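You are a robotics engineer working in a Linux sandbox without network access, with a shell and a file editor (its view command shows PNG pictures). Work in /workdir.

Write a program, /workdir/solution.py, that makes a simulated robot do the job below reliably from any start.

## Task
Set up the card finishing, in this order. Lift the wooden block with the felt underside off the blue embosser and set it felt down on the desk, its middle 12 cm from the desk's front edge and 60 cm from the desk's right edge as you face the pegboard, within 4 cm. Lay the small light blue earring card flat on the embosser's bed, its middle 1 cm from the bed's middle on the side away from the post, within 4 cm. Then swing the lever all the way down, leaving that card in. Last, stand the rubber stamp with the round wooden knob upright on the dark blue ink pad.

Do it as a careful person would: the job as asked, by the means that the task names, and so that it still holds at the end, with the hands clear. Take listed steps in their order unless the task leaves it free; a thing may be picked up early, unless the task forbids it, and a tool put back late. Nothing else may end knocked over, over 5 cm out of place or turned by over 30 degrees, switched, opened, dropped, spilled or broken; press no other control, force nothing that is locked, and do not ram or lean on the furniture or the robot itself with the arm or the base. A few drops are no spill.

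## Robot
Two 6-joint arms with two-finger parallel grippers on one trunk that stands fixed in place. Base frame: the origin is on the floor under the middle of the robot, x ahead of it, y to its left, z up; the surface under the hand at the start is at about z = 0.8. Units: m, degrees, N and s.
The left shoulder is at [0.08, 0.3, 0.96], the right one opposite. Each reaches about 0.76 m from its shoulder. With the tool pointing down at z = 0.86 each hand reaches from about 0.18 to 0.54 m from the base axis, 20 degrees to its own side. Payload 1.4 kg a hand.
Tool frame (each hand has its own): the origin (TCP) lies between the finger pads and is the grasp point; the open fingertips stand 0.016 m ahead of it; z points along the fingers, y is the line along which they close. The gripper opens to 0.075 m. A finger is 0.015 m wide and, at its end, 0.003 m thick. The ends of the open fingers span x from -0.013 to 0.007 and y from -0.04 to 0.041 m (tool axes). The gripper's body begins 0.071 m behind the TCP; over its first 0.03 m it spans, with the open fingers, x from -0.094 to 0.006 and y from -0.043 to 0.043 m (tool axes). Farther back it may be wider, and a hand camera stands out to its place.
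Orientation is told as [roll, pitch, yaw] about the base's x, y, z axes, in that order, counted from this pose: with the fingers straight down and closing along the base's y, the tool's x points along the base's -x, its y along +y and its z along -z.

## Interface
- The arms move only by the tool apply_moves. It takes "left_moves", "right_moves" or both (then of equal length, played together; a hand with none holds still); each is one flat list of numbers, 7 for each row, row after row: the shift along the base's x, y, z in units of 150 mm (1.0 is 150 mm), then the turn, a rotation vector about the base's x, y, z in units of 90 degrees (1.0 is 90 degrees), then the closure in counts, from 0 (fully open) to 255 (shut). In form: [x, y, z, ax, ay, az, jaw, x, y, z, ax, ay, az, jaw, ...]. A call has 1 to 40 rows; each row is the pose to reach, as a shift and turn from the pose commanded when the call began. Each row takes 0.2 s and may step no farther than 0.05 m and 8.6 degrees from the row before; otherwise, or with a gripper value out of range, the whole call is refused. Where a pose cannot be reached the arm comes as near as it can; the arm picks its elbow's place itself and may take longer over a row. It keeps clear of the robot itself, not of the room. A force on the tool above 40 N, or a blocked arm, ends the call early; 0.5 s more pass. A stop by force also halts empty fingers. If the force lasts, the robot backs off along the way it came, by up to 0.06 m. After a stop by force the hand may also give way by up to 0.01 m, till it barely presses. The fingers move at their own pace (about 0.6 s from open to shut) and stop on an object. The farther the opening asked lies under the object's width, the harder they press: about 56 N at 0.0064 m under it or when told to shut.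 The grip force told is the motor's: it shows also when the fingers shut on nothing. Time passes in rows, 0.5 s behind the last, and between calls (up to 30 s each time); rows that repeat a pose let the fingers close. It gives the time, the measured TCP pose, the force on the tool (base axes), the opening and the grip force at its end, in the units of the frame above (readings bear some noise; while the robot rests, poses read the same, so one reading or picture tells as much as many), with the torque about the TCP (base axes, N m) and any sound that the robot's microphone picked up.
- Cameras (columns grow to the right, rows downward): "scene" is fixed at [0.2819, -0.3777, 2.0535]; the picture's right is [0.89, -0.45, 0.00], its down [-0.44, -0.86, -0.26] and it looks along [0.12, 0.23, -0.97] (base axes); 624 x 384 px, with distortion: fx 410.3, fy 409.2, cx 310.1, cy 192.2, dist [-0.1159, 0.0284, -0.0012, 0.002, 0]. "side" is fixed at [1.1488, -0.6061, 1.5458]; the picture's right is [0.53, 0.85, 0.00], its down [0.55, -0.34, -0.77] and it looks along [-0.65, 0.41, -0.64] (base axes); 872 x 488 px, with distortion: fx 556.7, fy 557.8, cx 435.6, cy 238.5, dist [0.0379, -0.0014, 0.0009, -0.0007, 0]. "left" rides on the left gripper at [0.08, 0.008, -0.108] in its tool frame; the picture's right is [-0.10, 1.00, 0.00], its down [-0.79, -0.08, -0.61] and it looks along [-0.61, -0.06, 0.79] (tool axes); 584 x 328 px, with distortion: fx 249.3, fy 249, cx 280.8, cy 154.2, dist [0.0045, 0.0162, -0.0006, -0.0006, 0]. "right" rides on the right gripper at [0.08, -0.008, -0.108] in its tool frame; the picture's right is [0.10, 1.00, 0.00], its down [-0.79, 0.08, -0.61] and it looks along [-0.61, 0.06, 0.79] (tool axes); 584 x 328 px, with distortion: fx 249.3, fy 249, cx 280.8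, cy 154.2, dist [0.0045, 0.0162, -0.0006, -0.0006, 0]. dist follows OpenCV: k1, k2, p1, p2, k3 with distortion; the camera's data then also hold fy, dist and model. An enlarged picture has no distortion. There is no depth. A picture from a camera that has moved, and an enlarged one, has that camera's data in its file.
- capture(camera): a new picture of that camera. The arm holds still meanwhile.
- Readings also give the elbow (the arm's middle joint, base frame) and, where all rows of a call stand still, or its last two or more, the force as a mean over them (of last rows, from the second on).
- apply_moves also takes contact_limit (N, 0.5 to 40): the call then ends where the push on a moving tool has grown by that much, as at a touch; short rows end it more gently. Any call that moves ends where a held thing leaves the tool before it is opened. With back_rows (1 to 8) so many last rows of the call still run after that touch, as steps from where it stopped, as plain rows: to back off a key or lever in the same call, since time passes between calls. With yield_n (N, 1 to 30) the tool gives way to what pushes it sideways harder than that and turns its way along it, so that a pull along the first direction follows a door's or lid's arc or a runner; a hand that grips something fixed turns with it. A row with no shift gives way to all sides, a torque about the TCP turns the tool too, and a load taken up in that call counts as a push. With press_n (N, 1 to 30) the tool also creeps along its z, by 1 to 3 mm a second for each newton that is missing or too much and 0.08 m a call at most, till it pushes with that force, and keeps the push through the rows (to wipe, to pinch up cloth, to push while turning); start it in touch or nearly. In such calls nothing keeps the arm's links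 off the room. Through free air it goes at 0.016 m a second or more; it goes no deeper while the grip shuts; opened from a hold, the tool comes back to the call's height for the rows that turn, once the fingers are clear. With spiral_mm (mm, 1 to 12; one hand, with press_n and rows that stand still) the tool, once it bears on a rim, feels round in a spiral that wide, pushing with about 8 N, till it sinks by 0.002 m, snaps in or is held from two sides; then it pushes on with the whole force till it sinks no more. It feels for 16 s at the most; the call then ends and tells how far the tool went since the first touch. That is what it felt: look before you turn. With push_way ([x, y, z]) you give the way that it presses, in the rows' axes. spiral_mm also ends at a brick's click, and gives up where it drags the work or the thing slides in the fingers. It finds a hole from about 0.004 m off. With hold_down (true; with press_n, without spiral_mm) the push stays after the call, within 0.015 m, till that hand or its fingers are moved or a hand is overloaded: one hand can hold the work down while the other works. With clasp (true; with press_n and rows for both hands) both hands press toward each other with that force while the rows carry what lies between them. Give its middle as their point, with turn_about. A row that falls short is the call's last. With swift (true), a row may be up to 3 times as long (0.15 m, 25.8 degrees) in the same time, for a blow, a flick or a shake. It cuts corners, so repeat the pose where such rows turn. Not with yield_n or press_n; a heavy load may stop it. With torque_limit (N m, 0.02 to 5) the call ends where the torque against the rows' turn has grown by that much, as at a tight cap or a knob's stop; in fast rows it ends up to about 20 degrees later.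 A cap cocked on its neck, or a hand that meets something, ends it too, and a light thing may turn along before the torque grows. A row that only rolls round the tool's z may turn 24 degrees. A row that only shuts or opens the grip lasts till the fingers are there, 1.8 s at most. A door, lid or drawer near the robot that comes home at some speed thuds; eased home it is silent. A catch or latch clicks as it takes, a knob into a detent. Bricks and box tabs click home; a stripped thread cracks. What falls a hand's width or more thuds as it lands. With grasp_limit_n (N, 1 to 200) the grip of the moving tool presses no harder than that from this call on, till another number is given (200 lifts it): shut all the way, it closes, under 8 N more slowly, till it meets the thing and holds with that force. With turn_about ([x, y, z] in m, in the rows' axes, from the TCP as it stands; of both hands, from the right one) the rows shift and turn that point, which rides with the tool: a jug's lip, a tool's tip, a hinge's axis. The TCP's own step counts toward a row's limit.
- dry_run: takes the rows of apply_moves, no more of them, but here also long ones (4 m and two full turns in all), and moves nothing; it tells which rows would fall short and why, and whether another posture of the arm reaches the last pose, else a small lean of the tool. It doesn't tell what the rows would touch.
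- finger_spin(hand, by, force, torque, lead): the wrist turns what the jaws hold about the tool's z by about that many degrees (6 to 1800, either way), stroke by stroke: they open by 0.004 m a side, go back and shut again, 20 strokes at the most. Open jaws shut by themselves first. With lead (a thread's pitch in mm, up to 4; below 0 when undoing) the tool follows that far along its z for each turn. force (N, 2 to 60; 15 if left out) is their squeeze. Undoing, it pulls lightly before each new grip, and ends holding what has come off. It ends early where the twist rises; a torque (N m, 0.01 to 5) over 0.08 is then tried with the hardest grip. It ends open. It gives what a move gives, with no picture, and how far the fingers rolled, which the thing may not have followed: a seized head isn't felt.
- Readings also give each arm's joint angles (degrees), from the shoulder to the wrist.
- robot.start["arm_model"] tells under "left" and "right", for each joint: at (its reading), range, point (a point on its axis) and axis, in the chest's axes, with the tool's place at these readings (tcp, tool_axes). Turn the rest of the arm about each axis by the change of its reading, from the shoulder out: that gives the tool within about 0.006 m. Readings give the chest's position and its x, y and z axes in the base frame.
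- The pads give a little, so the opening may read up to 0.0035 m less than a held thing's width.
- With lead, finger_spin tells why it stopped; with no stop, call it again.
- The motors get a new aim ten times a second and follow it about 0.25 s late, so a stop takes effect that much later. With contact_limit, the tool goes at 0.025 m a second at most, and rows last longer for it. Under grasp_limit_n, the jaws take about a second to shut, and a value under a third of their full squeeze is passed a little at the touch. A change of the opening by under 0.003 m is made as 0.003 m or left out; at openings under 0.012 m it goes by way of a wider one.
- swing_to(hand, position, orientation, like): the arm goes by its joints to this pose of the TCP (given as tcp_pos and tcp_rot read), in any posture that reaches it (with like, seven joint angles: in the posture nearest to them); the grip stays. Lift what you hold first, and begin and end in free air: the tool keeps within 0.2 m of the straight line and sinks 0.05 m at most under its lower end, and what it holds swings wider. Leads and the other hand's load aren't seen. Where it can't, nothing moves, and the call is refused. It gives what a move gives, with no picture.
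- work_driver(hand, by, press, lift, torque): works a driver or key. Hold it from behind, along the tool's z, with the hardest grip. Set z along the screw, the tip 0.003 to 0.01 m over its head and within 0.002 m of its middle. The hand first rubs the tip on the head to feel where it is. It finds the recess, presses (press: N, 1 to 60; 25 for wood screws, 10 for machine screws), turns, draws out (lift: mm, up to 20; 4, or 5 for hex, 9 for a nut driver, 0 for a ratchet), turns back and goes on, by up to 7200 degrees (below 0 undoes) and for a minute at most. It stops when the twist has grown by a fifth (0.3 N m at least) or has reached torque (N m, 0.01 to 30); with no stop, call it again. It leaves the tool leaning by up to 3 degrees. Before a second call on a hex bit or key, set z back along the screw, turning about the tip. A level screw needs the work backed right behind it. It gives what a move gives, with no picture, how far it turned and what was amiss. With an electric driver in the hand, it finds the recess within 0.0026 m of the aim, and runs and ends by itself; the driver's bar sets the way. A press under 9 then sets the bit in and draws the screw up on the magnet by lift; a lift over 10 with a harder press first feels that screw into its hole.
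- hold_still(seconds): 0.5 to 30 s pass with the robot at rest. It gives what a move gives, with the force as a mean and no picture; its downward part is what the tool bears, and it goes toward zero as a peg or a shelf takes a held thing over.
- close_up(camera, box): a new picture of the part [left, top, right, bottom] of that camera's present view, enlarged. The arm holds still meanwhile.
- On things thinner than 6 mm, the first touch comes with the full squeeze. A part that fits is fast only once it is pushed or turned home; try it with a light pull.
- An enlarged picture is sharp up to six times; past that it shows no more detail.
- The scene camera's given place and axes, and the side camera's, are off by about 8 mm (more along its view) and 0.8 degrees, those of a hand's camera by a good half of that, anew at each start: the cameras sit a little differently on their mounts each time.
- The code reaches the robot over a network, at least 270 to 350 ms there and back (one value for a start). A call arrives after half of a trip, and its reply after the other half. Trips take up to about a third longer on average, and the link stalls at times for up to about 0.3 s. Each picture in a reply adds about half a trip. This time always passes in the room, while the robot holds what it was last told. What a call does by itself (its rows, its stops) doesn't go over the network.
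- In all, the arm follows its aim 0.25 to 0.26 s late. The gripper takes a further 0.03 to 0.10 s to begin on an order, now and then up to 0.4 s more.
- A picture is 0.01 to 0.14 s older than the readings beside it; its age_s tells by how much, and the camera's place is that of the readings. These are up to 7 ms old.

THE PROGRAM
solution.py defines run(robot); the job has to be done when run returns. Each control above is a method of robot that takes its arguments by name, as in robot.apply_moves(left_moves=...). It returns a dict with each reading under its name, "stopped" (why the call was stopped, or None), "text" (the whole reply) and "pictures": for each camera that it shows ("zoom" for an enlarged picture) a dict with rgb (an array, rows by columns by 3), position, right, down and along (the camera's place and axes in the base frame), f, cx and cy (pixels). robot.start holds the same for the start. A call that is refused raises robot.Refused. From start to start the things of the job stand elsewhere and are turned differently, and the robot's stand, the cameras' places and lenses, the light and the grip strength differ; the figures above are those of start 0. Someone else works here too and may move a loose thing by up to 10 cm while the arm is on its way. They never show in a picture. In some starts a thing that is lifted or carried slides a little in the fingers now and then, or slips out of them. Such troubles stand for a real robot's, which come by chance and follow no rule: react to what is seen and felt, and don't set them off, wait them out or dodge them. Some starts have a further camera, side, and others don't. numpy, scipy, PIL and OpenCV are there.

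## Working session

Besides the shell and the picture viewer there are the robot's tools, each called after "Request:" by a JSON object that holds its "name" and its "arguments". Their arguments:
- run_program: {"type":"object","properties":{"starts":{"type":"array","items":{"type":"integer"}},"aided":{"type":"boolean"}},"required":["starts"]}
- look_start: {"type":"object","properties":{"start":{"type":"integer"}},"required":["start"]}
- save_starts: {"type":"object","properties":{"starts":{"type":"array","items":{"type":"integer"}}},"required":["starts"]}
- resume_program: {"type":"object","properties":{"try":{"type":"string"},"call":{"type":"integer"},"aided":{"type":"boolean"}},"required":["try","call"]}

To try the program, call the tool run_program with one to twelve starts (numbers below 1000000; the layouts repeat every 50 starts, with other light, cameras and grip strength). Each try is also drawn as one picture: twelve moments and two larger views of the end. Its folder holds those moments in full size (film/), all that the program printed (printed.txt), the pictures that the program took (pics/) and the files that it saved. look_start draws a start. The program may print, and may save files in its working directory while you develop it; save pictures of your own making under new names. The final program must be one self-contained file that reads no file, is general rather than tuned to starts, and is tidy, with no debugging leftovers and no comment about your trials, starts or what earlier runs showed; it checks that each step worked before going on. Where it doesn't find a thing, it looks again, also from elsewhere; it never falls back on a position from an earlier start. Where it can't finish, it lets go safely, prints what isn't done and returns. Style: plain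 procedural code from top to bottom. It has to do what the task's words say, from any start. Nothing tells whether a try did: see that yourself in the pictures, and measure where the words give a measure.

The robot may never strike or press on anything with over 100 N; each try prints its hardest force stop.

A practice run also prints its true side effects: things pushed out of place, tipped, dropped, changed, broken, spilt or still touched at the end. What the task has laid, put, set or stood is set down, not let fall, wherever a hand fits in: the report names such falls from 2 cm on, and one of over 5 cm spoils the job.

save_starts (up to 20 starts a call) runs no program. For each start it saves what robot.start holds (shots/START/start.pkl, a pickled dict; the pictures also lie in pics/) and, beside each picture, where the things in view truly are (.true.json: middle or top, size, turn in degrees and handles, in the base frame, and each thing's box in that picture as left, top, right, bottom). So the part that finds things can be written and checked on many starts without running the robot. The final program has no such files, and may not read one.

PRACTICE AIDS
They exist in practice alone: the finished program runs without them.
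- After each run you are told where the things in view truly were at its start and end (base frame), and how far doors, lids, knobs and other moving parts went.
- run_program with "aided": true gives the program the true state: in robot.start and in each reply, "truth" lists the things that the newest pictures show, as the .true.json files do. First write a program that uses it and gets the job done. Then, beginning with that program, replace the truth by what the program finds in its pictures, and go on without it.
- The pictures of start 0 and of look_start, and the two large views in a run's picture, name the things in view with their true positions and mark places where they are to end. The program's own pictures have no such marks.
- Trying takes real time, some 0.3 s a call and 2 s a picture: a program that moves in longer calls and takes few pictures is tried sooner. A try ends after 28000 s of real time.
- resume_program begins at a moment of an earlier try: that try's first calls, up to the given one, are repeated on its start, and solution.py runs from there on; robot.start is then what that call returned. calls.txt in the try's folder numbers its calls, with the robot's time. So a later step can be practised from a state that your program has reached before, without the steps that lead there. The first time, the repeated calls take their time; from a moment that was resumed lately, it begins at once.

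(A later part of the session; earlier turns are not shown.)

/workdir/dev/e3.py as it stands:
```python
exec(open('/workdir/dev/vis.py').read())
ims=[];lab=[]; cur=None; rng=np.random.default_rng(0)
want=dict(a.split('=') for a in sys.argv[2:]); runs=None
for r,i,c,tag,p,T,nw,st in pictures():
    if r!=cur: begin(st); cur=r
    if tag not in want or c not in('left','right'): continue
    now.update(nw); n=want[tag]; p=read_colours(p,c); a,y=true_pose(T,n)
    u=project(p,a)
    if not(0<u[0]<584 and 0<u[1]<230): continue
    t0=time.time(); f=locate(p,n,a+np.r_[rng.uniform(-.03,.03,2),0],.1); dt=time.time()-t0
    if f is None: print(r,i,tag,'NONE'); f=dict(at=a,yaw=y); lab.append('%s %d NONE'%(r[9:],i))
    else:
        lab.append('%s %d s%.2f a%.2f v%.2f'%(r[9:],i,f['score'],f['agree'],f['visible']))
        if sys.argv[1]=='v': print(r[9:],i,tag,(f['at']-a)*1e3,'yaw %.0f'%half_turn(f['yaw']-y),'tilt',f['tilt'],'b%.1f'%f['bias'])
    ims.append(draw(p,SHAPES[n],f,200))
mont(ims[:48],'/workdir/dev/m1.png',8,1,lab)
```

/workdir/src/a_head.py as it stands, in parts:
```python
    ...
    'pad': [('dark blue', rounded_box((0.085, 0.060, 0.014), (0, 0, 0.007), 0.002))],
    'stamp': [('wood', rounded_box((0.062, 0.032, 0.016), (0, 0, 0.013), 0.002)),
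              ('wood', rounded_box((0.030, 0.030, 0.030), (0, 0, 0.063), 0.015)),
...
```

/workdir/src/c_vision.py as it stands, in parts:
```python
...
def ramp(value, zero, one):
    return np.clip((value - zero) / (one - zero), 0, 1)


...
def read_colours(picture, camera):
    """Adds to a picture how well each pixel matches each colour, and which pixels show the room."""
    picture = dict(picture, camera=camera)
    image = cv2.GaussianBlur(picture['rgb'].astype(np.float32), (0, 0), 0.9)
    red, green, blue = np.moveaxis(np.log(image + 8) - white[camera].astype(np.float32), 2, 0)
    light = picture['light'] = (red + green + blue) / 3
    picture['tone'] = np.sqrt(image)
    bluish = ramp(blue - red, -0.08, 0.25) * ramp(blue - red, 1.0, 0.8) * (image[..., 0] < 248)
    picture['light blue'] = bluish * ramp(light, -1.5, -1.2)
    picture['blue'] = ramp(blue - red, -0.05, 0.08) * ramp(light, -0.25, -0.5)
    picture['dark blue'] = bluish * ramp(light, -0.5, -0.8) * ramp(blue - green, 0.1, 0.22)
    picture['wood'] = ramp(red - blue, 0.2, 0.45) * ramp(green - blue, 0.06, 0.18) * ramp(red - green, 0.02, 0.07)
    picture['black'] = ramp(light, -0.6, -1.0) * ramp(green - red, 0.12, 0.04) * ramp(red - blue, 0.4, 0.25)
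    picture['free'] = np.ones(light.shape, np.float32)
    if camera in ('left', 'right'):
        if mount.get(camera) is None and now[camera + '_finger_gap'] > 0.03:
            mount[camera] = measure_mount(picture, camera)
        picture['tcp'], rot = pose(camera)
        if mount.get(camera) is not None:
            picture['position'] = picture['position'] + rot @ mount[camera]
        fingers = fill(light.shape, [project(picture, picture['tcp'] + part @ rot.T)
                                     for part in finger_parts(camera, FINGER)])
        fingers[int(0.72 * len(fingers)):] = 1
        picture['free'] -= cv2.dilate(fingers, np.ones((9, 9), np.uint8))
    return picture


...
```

View /workdir/dev/m_embosser.png

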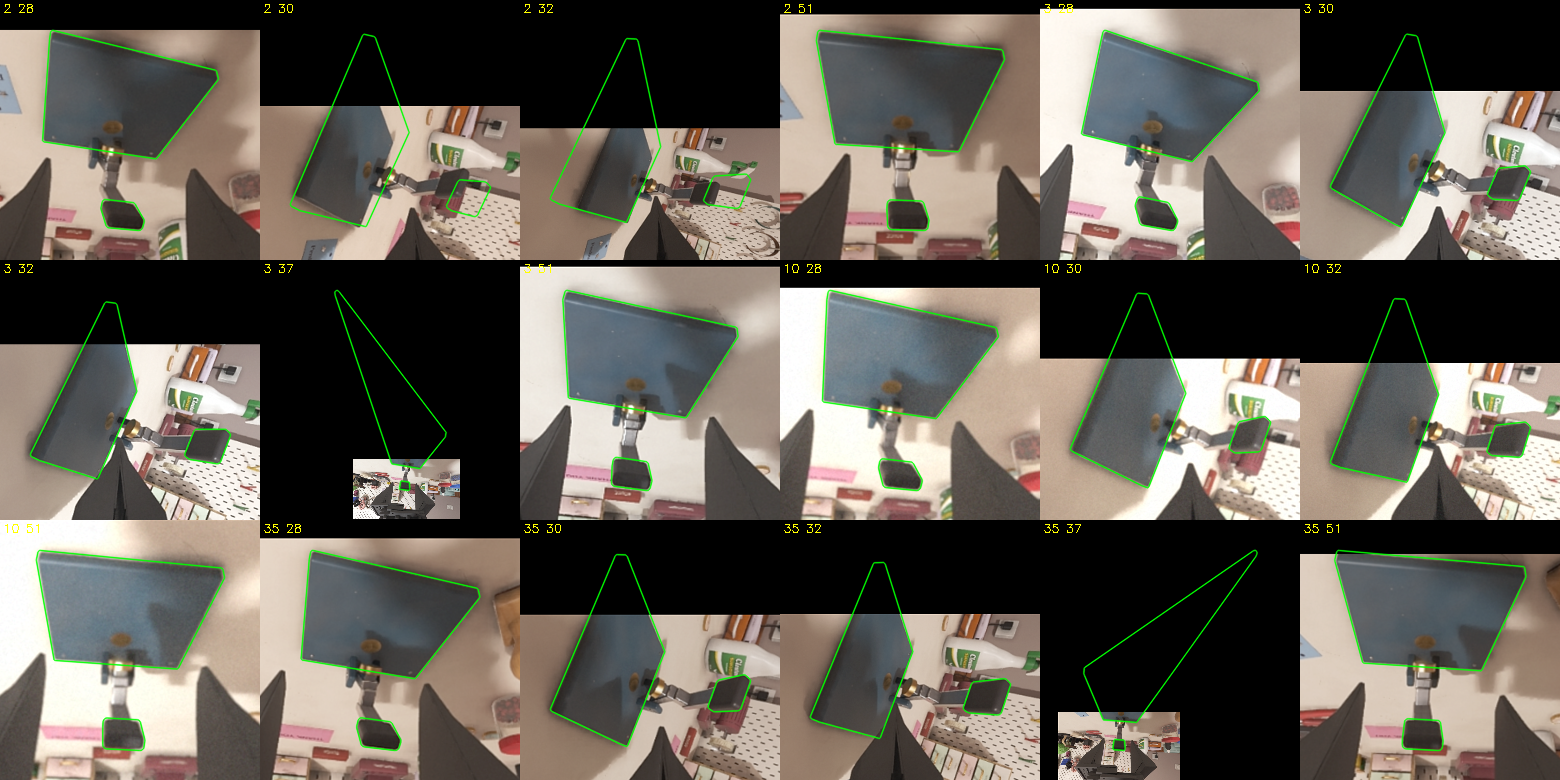

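```bash
cd /workdir; python3 - <<'E'
s=open('src/c_vision.py').read()
s=s.replace("""    picture['blue'] = ramp(blue - red, -0.05, 0.08) * ramp(light, -0.25, -0.5)
""","""    picture['blue'] = np.maximum(ramp(blue - red, -0.05, 0.08) * ramp(light, -0.25, -0.5),
                                 0.7 * ramp(blue - red, -0.3, -0.15) * ramp(light, -0.9, -1.2))
""")
open('src/c_vision.py','w').write(s)
s=open('src/a_head.py').read()
s=s.replace("(0.062, 0.032, 0.016), (0, 0, 0.013)","(0.058, 0.029, 0.011), (0, 0, 0.013)")
open('src/a_head.py','w').write(s)
E
export OMP_NUM_THREADS=1; python3 dev/e4.py embosser 3 > /tmp/a.txt & python3 dev/e3.py v card=card "card side=card" edge=card pad=pad "pad held=pad" "stamp on pad=stamp" "card pressed=card"; wait; head -4 /tmp/a.txt
```

```text
22 23 card [ -0.6 -10.8  -2.9] yaw -2 tilt [-1.5  3.2] b-0.0
22 26 card pressed [ -0.3 -10.3  -2.7] yaw -2 tilt [-0.7  2.6] b-0.0
22 33 card pressed [ -0.5 -14.7  -5.8] yaw -2 tilt [-1.7  3.2] b-0.1
22 37 card [  0.  -13.4  -2.9] yaw -2 tilt [-1.7  3.2] b-0.1
22 40 card pressed [  0.8 -12.5  -3.1] yaw -2 tilt [-1.5  3.2] b-0.0
22 43 card pressed [-1.  -0.7 -4.3] yaw -2 tilt [1.3 3.3] b-0.1
22 47 card [-2.  -1.5 -2.7] yaw -2 tilt [0.7 3.9] b-0.0
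22 50 card pressed [-1.7 -0.5 -2.4] yaw -2 tilt [1.1 3.7] b-0.0
22 53 card pressed [ 4.  10.3 -0.6] yaw -2 tilt [1.6 3.5] b0.0
22 57 card [ 4.7 12.1 -3.5] yaw -2 tilt [2.3 4. ] b-0.0
22 60 card pressed [ 3.1 11.  -1.8] yaw -3 tilt [0.7 0. ] b-0.1
22 63 card pressed [-4.2  8.1 -1. ] yaw 86 tilt [-0.9  0.8] b-0.0
22 67 card [ 7.2 13.6 -3.6] yaw -2 tilt [2.9 2.6] b-0.0
22 70 card pressed [ 6.6 13.2  0.1] yaw -3 tilt [-0.1  1.4] b-0.0
22 77 card pressed [ 5.2 15.5 -1. ] yaw -3 tilt [0.  0.3] b-0.0
22 80 card [ 6.6 13.2 -2.3] yaw -3 tilt [2.5 2.2] b-0.0
22 83 card side [26.   3.1  9.1] yaw -1 tilt [7.5 1.3] b0.0
22 85 card side [60.7 -5.7 -2.6] yaw 77 tilt [ 3.  -2.5] b-0.0
006_start22 88 card side NONE
006_start22 90 card side NONE
2 10 card [ 1.5 -2.4 -4.8] yaw 1 tilt [-2.2  2.6] b-0.1
2 12 card [ 2.  -1.2 -3.7] yaw 1 tilt [-2.5  2.4] b-0.1
2 54 pad [-10.8   9.5  -0.8] yaw -4 tilt [-0.1  0.5] b-0.0
3 10 card [-0.6  3.3 -2.7] yaw -1 tilt [0.4 0. ] b-0.1
3 12 card [-1.1  3.1 -2.9] yaw -1 tilt [ 0.5 -0.2] b-0.1
3 54 pad [  3.5 -12.  -11. ] yaw -2 tilt [ 1.  -0.5] b-0.3
007_start3 65 pad held NONE
10 8 edge [-7.6  1.1 -3. ] yaw 3 tilt [ 0.1 -0.8] b-0.1
10 10 card [-0.6 -0.1 -5.3] yaw 3 tilt [-0.3  0.5] b-0.2
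10 12 card [-0.3 -0.5 -4.3] yaw 3 tilt [-0.3  1. ] b-0.1
10 54 pad [ 2.  -7.3 -6.1] yaw -2 tilt [-1.2  1. ] b-0.2
007_start10 65 pad held NONE
10 69 stamp on pad [-5.4 -2.9  3.3] yaw -1 tilt [-2.2 -0. ] b0.6
35 10 card [1.  3.5 1.9] yaw 4 tilt [-0.4 -1. ] b0.1
35 12 card [-0.2  4.2  2.6] yaw 4 tilt [-0.4 -1.5] b0.0
35 54 pad [-26.3  -1.2 -12.3] yaw 3 tilt [ 2.1 -3.4] b-0.6
35 65 pad held [-20.7   3.4 -11.8] yaw 3 tilt [ 0.7 -2.5] b-0.3
35 69 stamp on pad [-0.5 13.2  0.7] yaw 2 tilt [-0.7  6.2] b0.2
20 0.7040706076344339
0.7135813993698106 [0.032, 0.03, 0.009, -0.0002, 0.1215, 50.0, 0.003]
0.7258935890944883 [0.032, 0.03, 0.0102, -0.0021, 0.1215, 50.0, 0.0036]
0.7426135540120298 [0.0336, 0.03, 0.0102, -0.0021, 0.1215, 48.0469, 0.0036]
```

View /workdir/dev/m1.png

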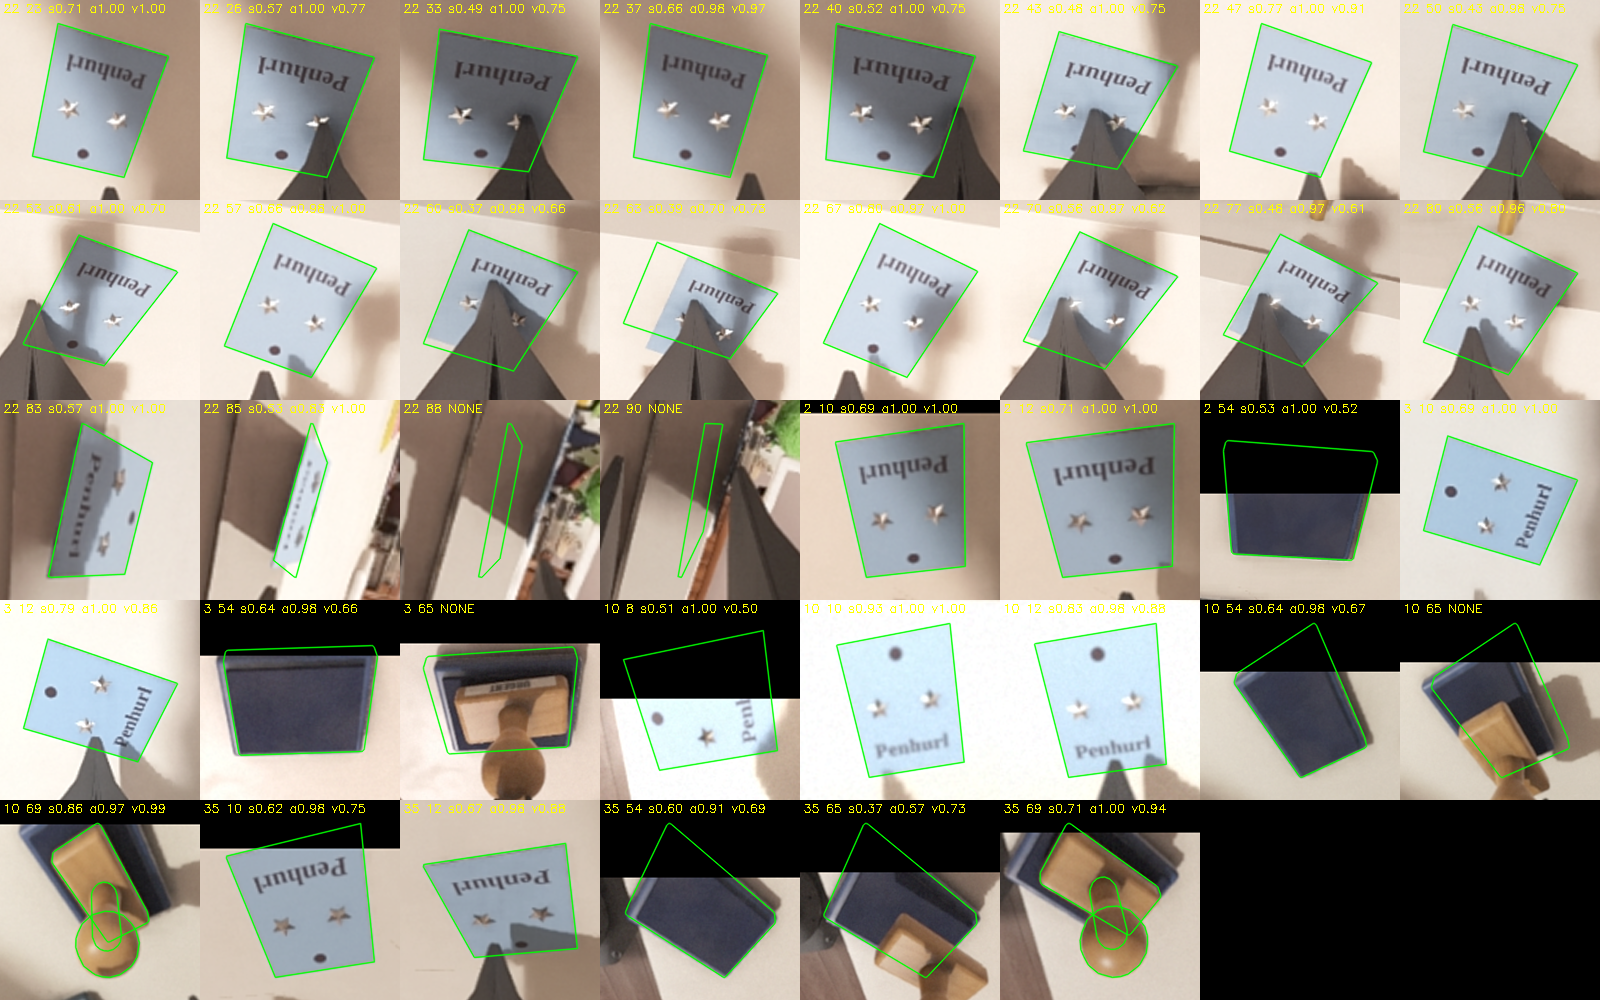

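```bash
cd /workdir; python3 - <<'E'
import pickle,numpy as np
L=pickle.load(open('runs/006_start22/log.pkl','rb'))
for i in (25,27): print(i,L[i][2]['text'][:420].replace('\n',' | '),'\n')
for i in range(23,45):
    n,k,o=L[i]
    if n=='apply_moves': print(i,np.round(np.array(k['right_moves'][-7:-4])*150,1),len(k['right_moves'])//7,k.get('press_n'),o['right_tcp_pos'],o['right_tcp_rot'],o['right_contact_force'],o['clock'])
L=pickle.load(open('runs/011_start2/log.pkl','rb')); print(L[-1][2]['stopped'])
E
cat runs/006_start22/log.txt | sed -n '/do_slide/,/do_pick/p' | grep -E "tip|>>" | head -24 | cut -c1-70 | paste - - 
```

```text
25 clock: 46.5 | left_tcp_pos: [0.2807, 0.5501, 0.9648] | left_tcp_rot: [0.3, -10.9, 40.3] | left_contact_force: [-1.1, -1.9, -1.3] | left_mean force: [-1.42, -2.12, -1.01] | left_moment: [0.03, 0.04, 0.04] | left_finger_gap: 0.0749 | left_gripper_force: 0.1 | left_joint angles: [-48.2, 12.9, 0.0, 92.7, 63.5, 88.8, -7.7] | left_elbow: [0.1129, 0.3591, 1.2169] | right_tcp_pos: [0.3418, -0.1122, 0.8163] | right_tcp_rot: [0.1, -0.2, 0.3] | right_ 

27 clock: 49.0 | left_tcp_pos: [0.2807, 0.5502, 0.9649] | left_tcp_rot: [0.3, -10.9, 40.3] | left_contact_force: [-0.9, -1.6, 0.1] | left_moment: [0.01, 0.08, 0.0] | left_finger_gap: 0.0749 | left_gripper_force: 0.0 | left_joint angles: [-48.2, 12.9, 0.0, 92.7, 63.5, 88.8, -7.7] | left_elbow: [0.1129, 0.3591, 1.2169] | right_tcp_pos: [0.3206, -0.1065, 0.8152] | right_tcp_rot: [1.4, -4.8, -0.3] | right_contact_force: [5.4, 0.6, 4.5] | right_mom 

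24 [ -0.4   5.7 -42.2] 6 None [0.3417, -0.1126, 0.8311] [0.1, -0.2, 0.3] [0.4, -0.4, 0.4] 43.5
25 [0. 0. 0.] 10 3 [0.3418, -0.1122, 0.8163] [0.1, -0.2, 0.3] [0.7, -0.6, 4.6] 46.5
27 [-44.   0.   0.] 5 3 [0.3206, -0.1065, 0.8152] [1.4, -4.8, -0.3] [5.4, 0.6, 4.5] 49.0
28 [-16.9  -4.2   0. ] 2 3 [0.3073, -0.1064, 0.8146] [2.3, -5.7, -0.5] [6.1, 1.2, 3.9] 50.3
29 [-7.7 -4.5  0. ] 1 3 [0.3014, -0.1081, 0.8141] [2.8, -6.1, -0.6] [5.9, 0.9, 4.7] 51.4
30 [-3.7 -3.4  0. ] 1 3 [0.298, -0.1094, 0.814] [3.2, -6.1, -0.6] [4.7, 1.8, 6.4] 52.5
31 [-1.3 -2.5  0. ] 1 3 [0.2969, -0.1101, 0.8138] [3.4, -6.2, -0.6] [5.9, 3.4, 5.3] 53.5
32 [-0.5 -2.1  0. ] 1 3 [0.2955, -0.1108, 0.814] [3.6, -6.2, -0.7] [5.6, 2.7, 4.3] 54.7
34 [29.4 19.   0. ] 2 None [0.2988, -0.1081, 0.8158] [0.4, -1.3, -0.3] [-4.3, -2.9, 8.1] 56.6
35 [ 0.  0. 50.] 5 None [0.293, -0.112, 0.8485] [-0.9, 0.7, -0.2] [0.1, 0.3, -1.8] 58.5
36 [-2.9 13.  17.5] 3 None [0.2914, -0.1, 0.8671] [0.1, -0.2, 0.1] [-0.5, 0.1, -2.0] 60.0
38 [ -1.3   1.  -39.1] 5 None [0.2924, -0.0974, 0.8362] [0.7, -1.1, 0.1] [0.5, -0.2, 0.7] 62.5
39 [0. 0. 0.] 10 3 [0.2929, -0.0961, 0.8162] [0.7, -1.1, 0.1] [0.4, 0.1, 3.7] 65.4
41 [  -3.3 -220.     0. ] 22 3 [0.3022, -0.2997, 0.8162] [5.2, -3.3, -0.6] [2.4, 3.9, 6.9] 71.3
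42 [ -9.3 -12.3   0. ] 2 3 [0.2959, -0.3145, 0.8163] [4.6, -4.0, -0.5] [6.0, 3.7, 6.5] 72.6
44 [16.4 14.9  0. ] 1 None [0.297, -0.313, 0.8166] [1.7, -1.4, 0.0] [-3.2, -0.8, 9.3] 74.2
stopped in row 2 (right hand): the arm was blocked (hand on something outside); the commanded pose is now the measured one
   >> earring card [0.334, -0.114, 0.8] -98.0 0 None	tip [ 0.3439 -0.1122  0.8003]
tip [ 0.3239 -0.1061  0.7994]	   >> earring card [0.316, -0.106, 0.8] -98.0 0 None
tip [ 0.3109 -0.1058  0.7989]	   >> earring card [0.304, -0.104, 0.8] -98.0 0 None
tip [ 0.3051 -0.1074  0.7984]	   >> earring card [0.299, -0.105, 0.8] -99.0 0 None
tip [ 0.3017 -0.1085  0.7983]	   >> earring card [0.296, -0.106, 0.8] -99.0 0 None
tip [ 0.3006 -0.1092  0.7981]	   >> earring card [0.294, -0.106, 0.8] -98.0 0 None
tip [ 0.2992 -0.1098  0.7983]	   >> earring card [0.293, -0.107, 0.8] -98.0 0 None
   >> earring card [0.292, -0.107, 0.8] -98.0 0 None	   >> earring card [0.292, -0.107, 0.8] -98.0 0 None
tip [ 0.2952 -0.0959  0.8002]	tip [ 0.3051 -0.2983  0.8004]
   >> earring card [0.302, -0.298, 0.8] -101.0 0 None	tip [ 0.299  -0.3132  0.8005]
   >> earring card [0.296, -0.313, 0.8] -101.0 0 None	   >> earring card [0.296, -0.313, 0.8] -101.0 0 None
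   >> earring card [0.296, -0.313, 0.8] -101.0 0 None	tip [ 0.3001 -0.3049  0.8011]
```

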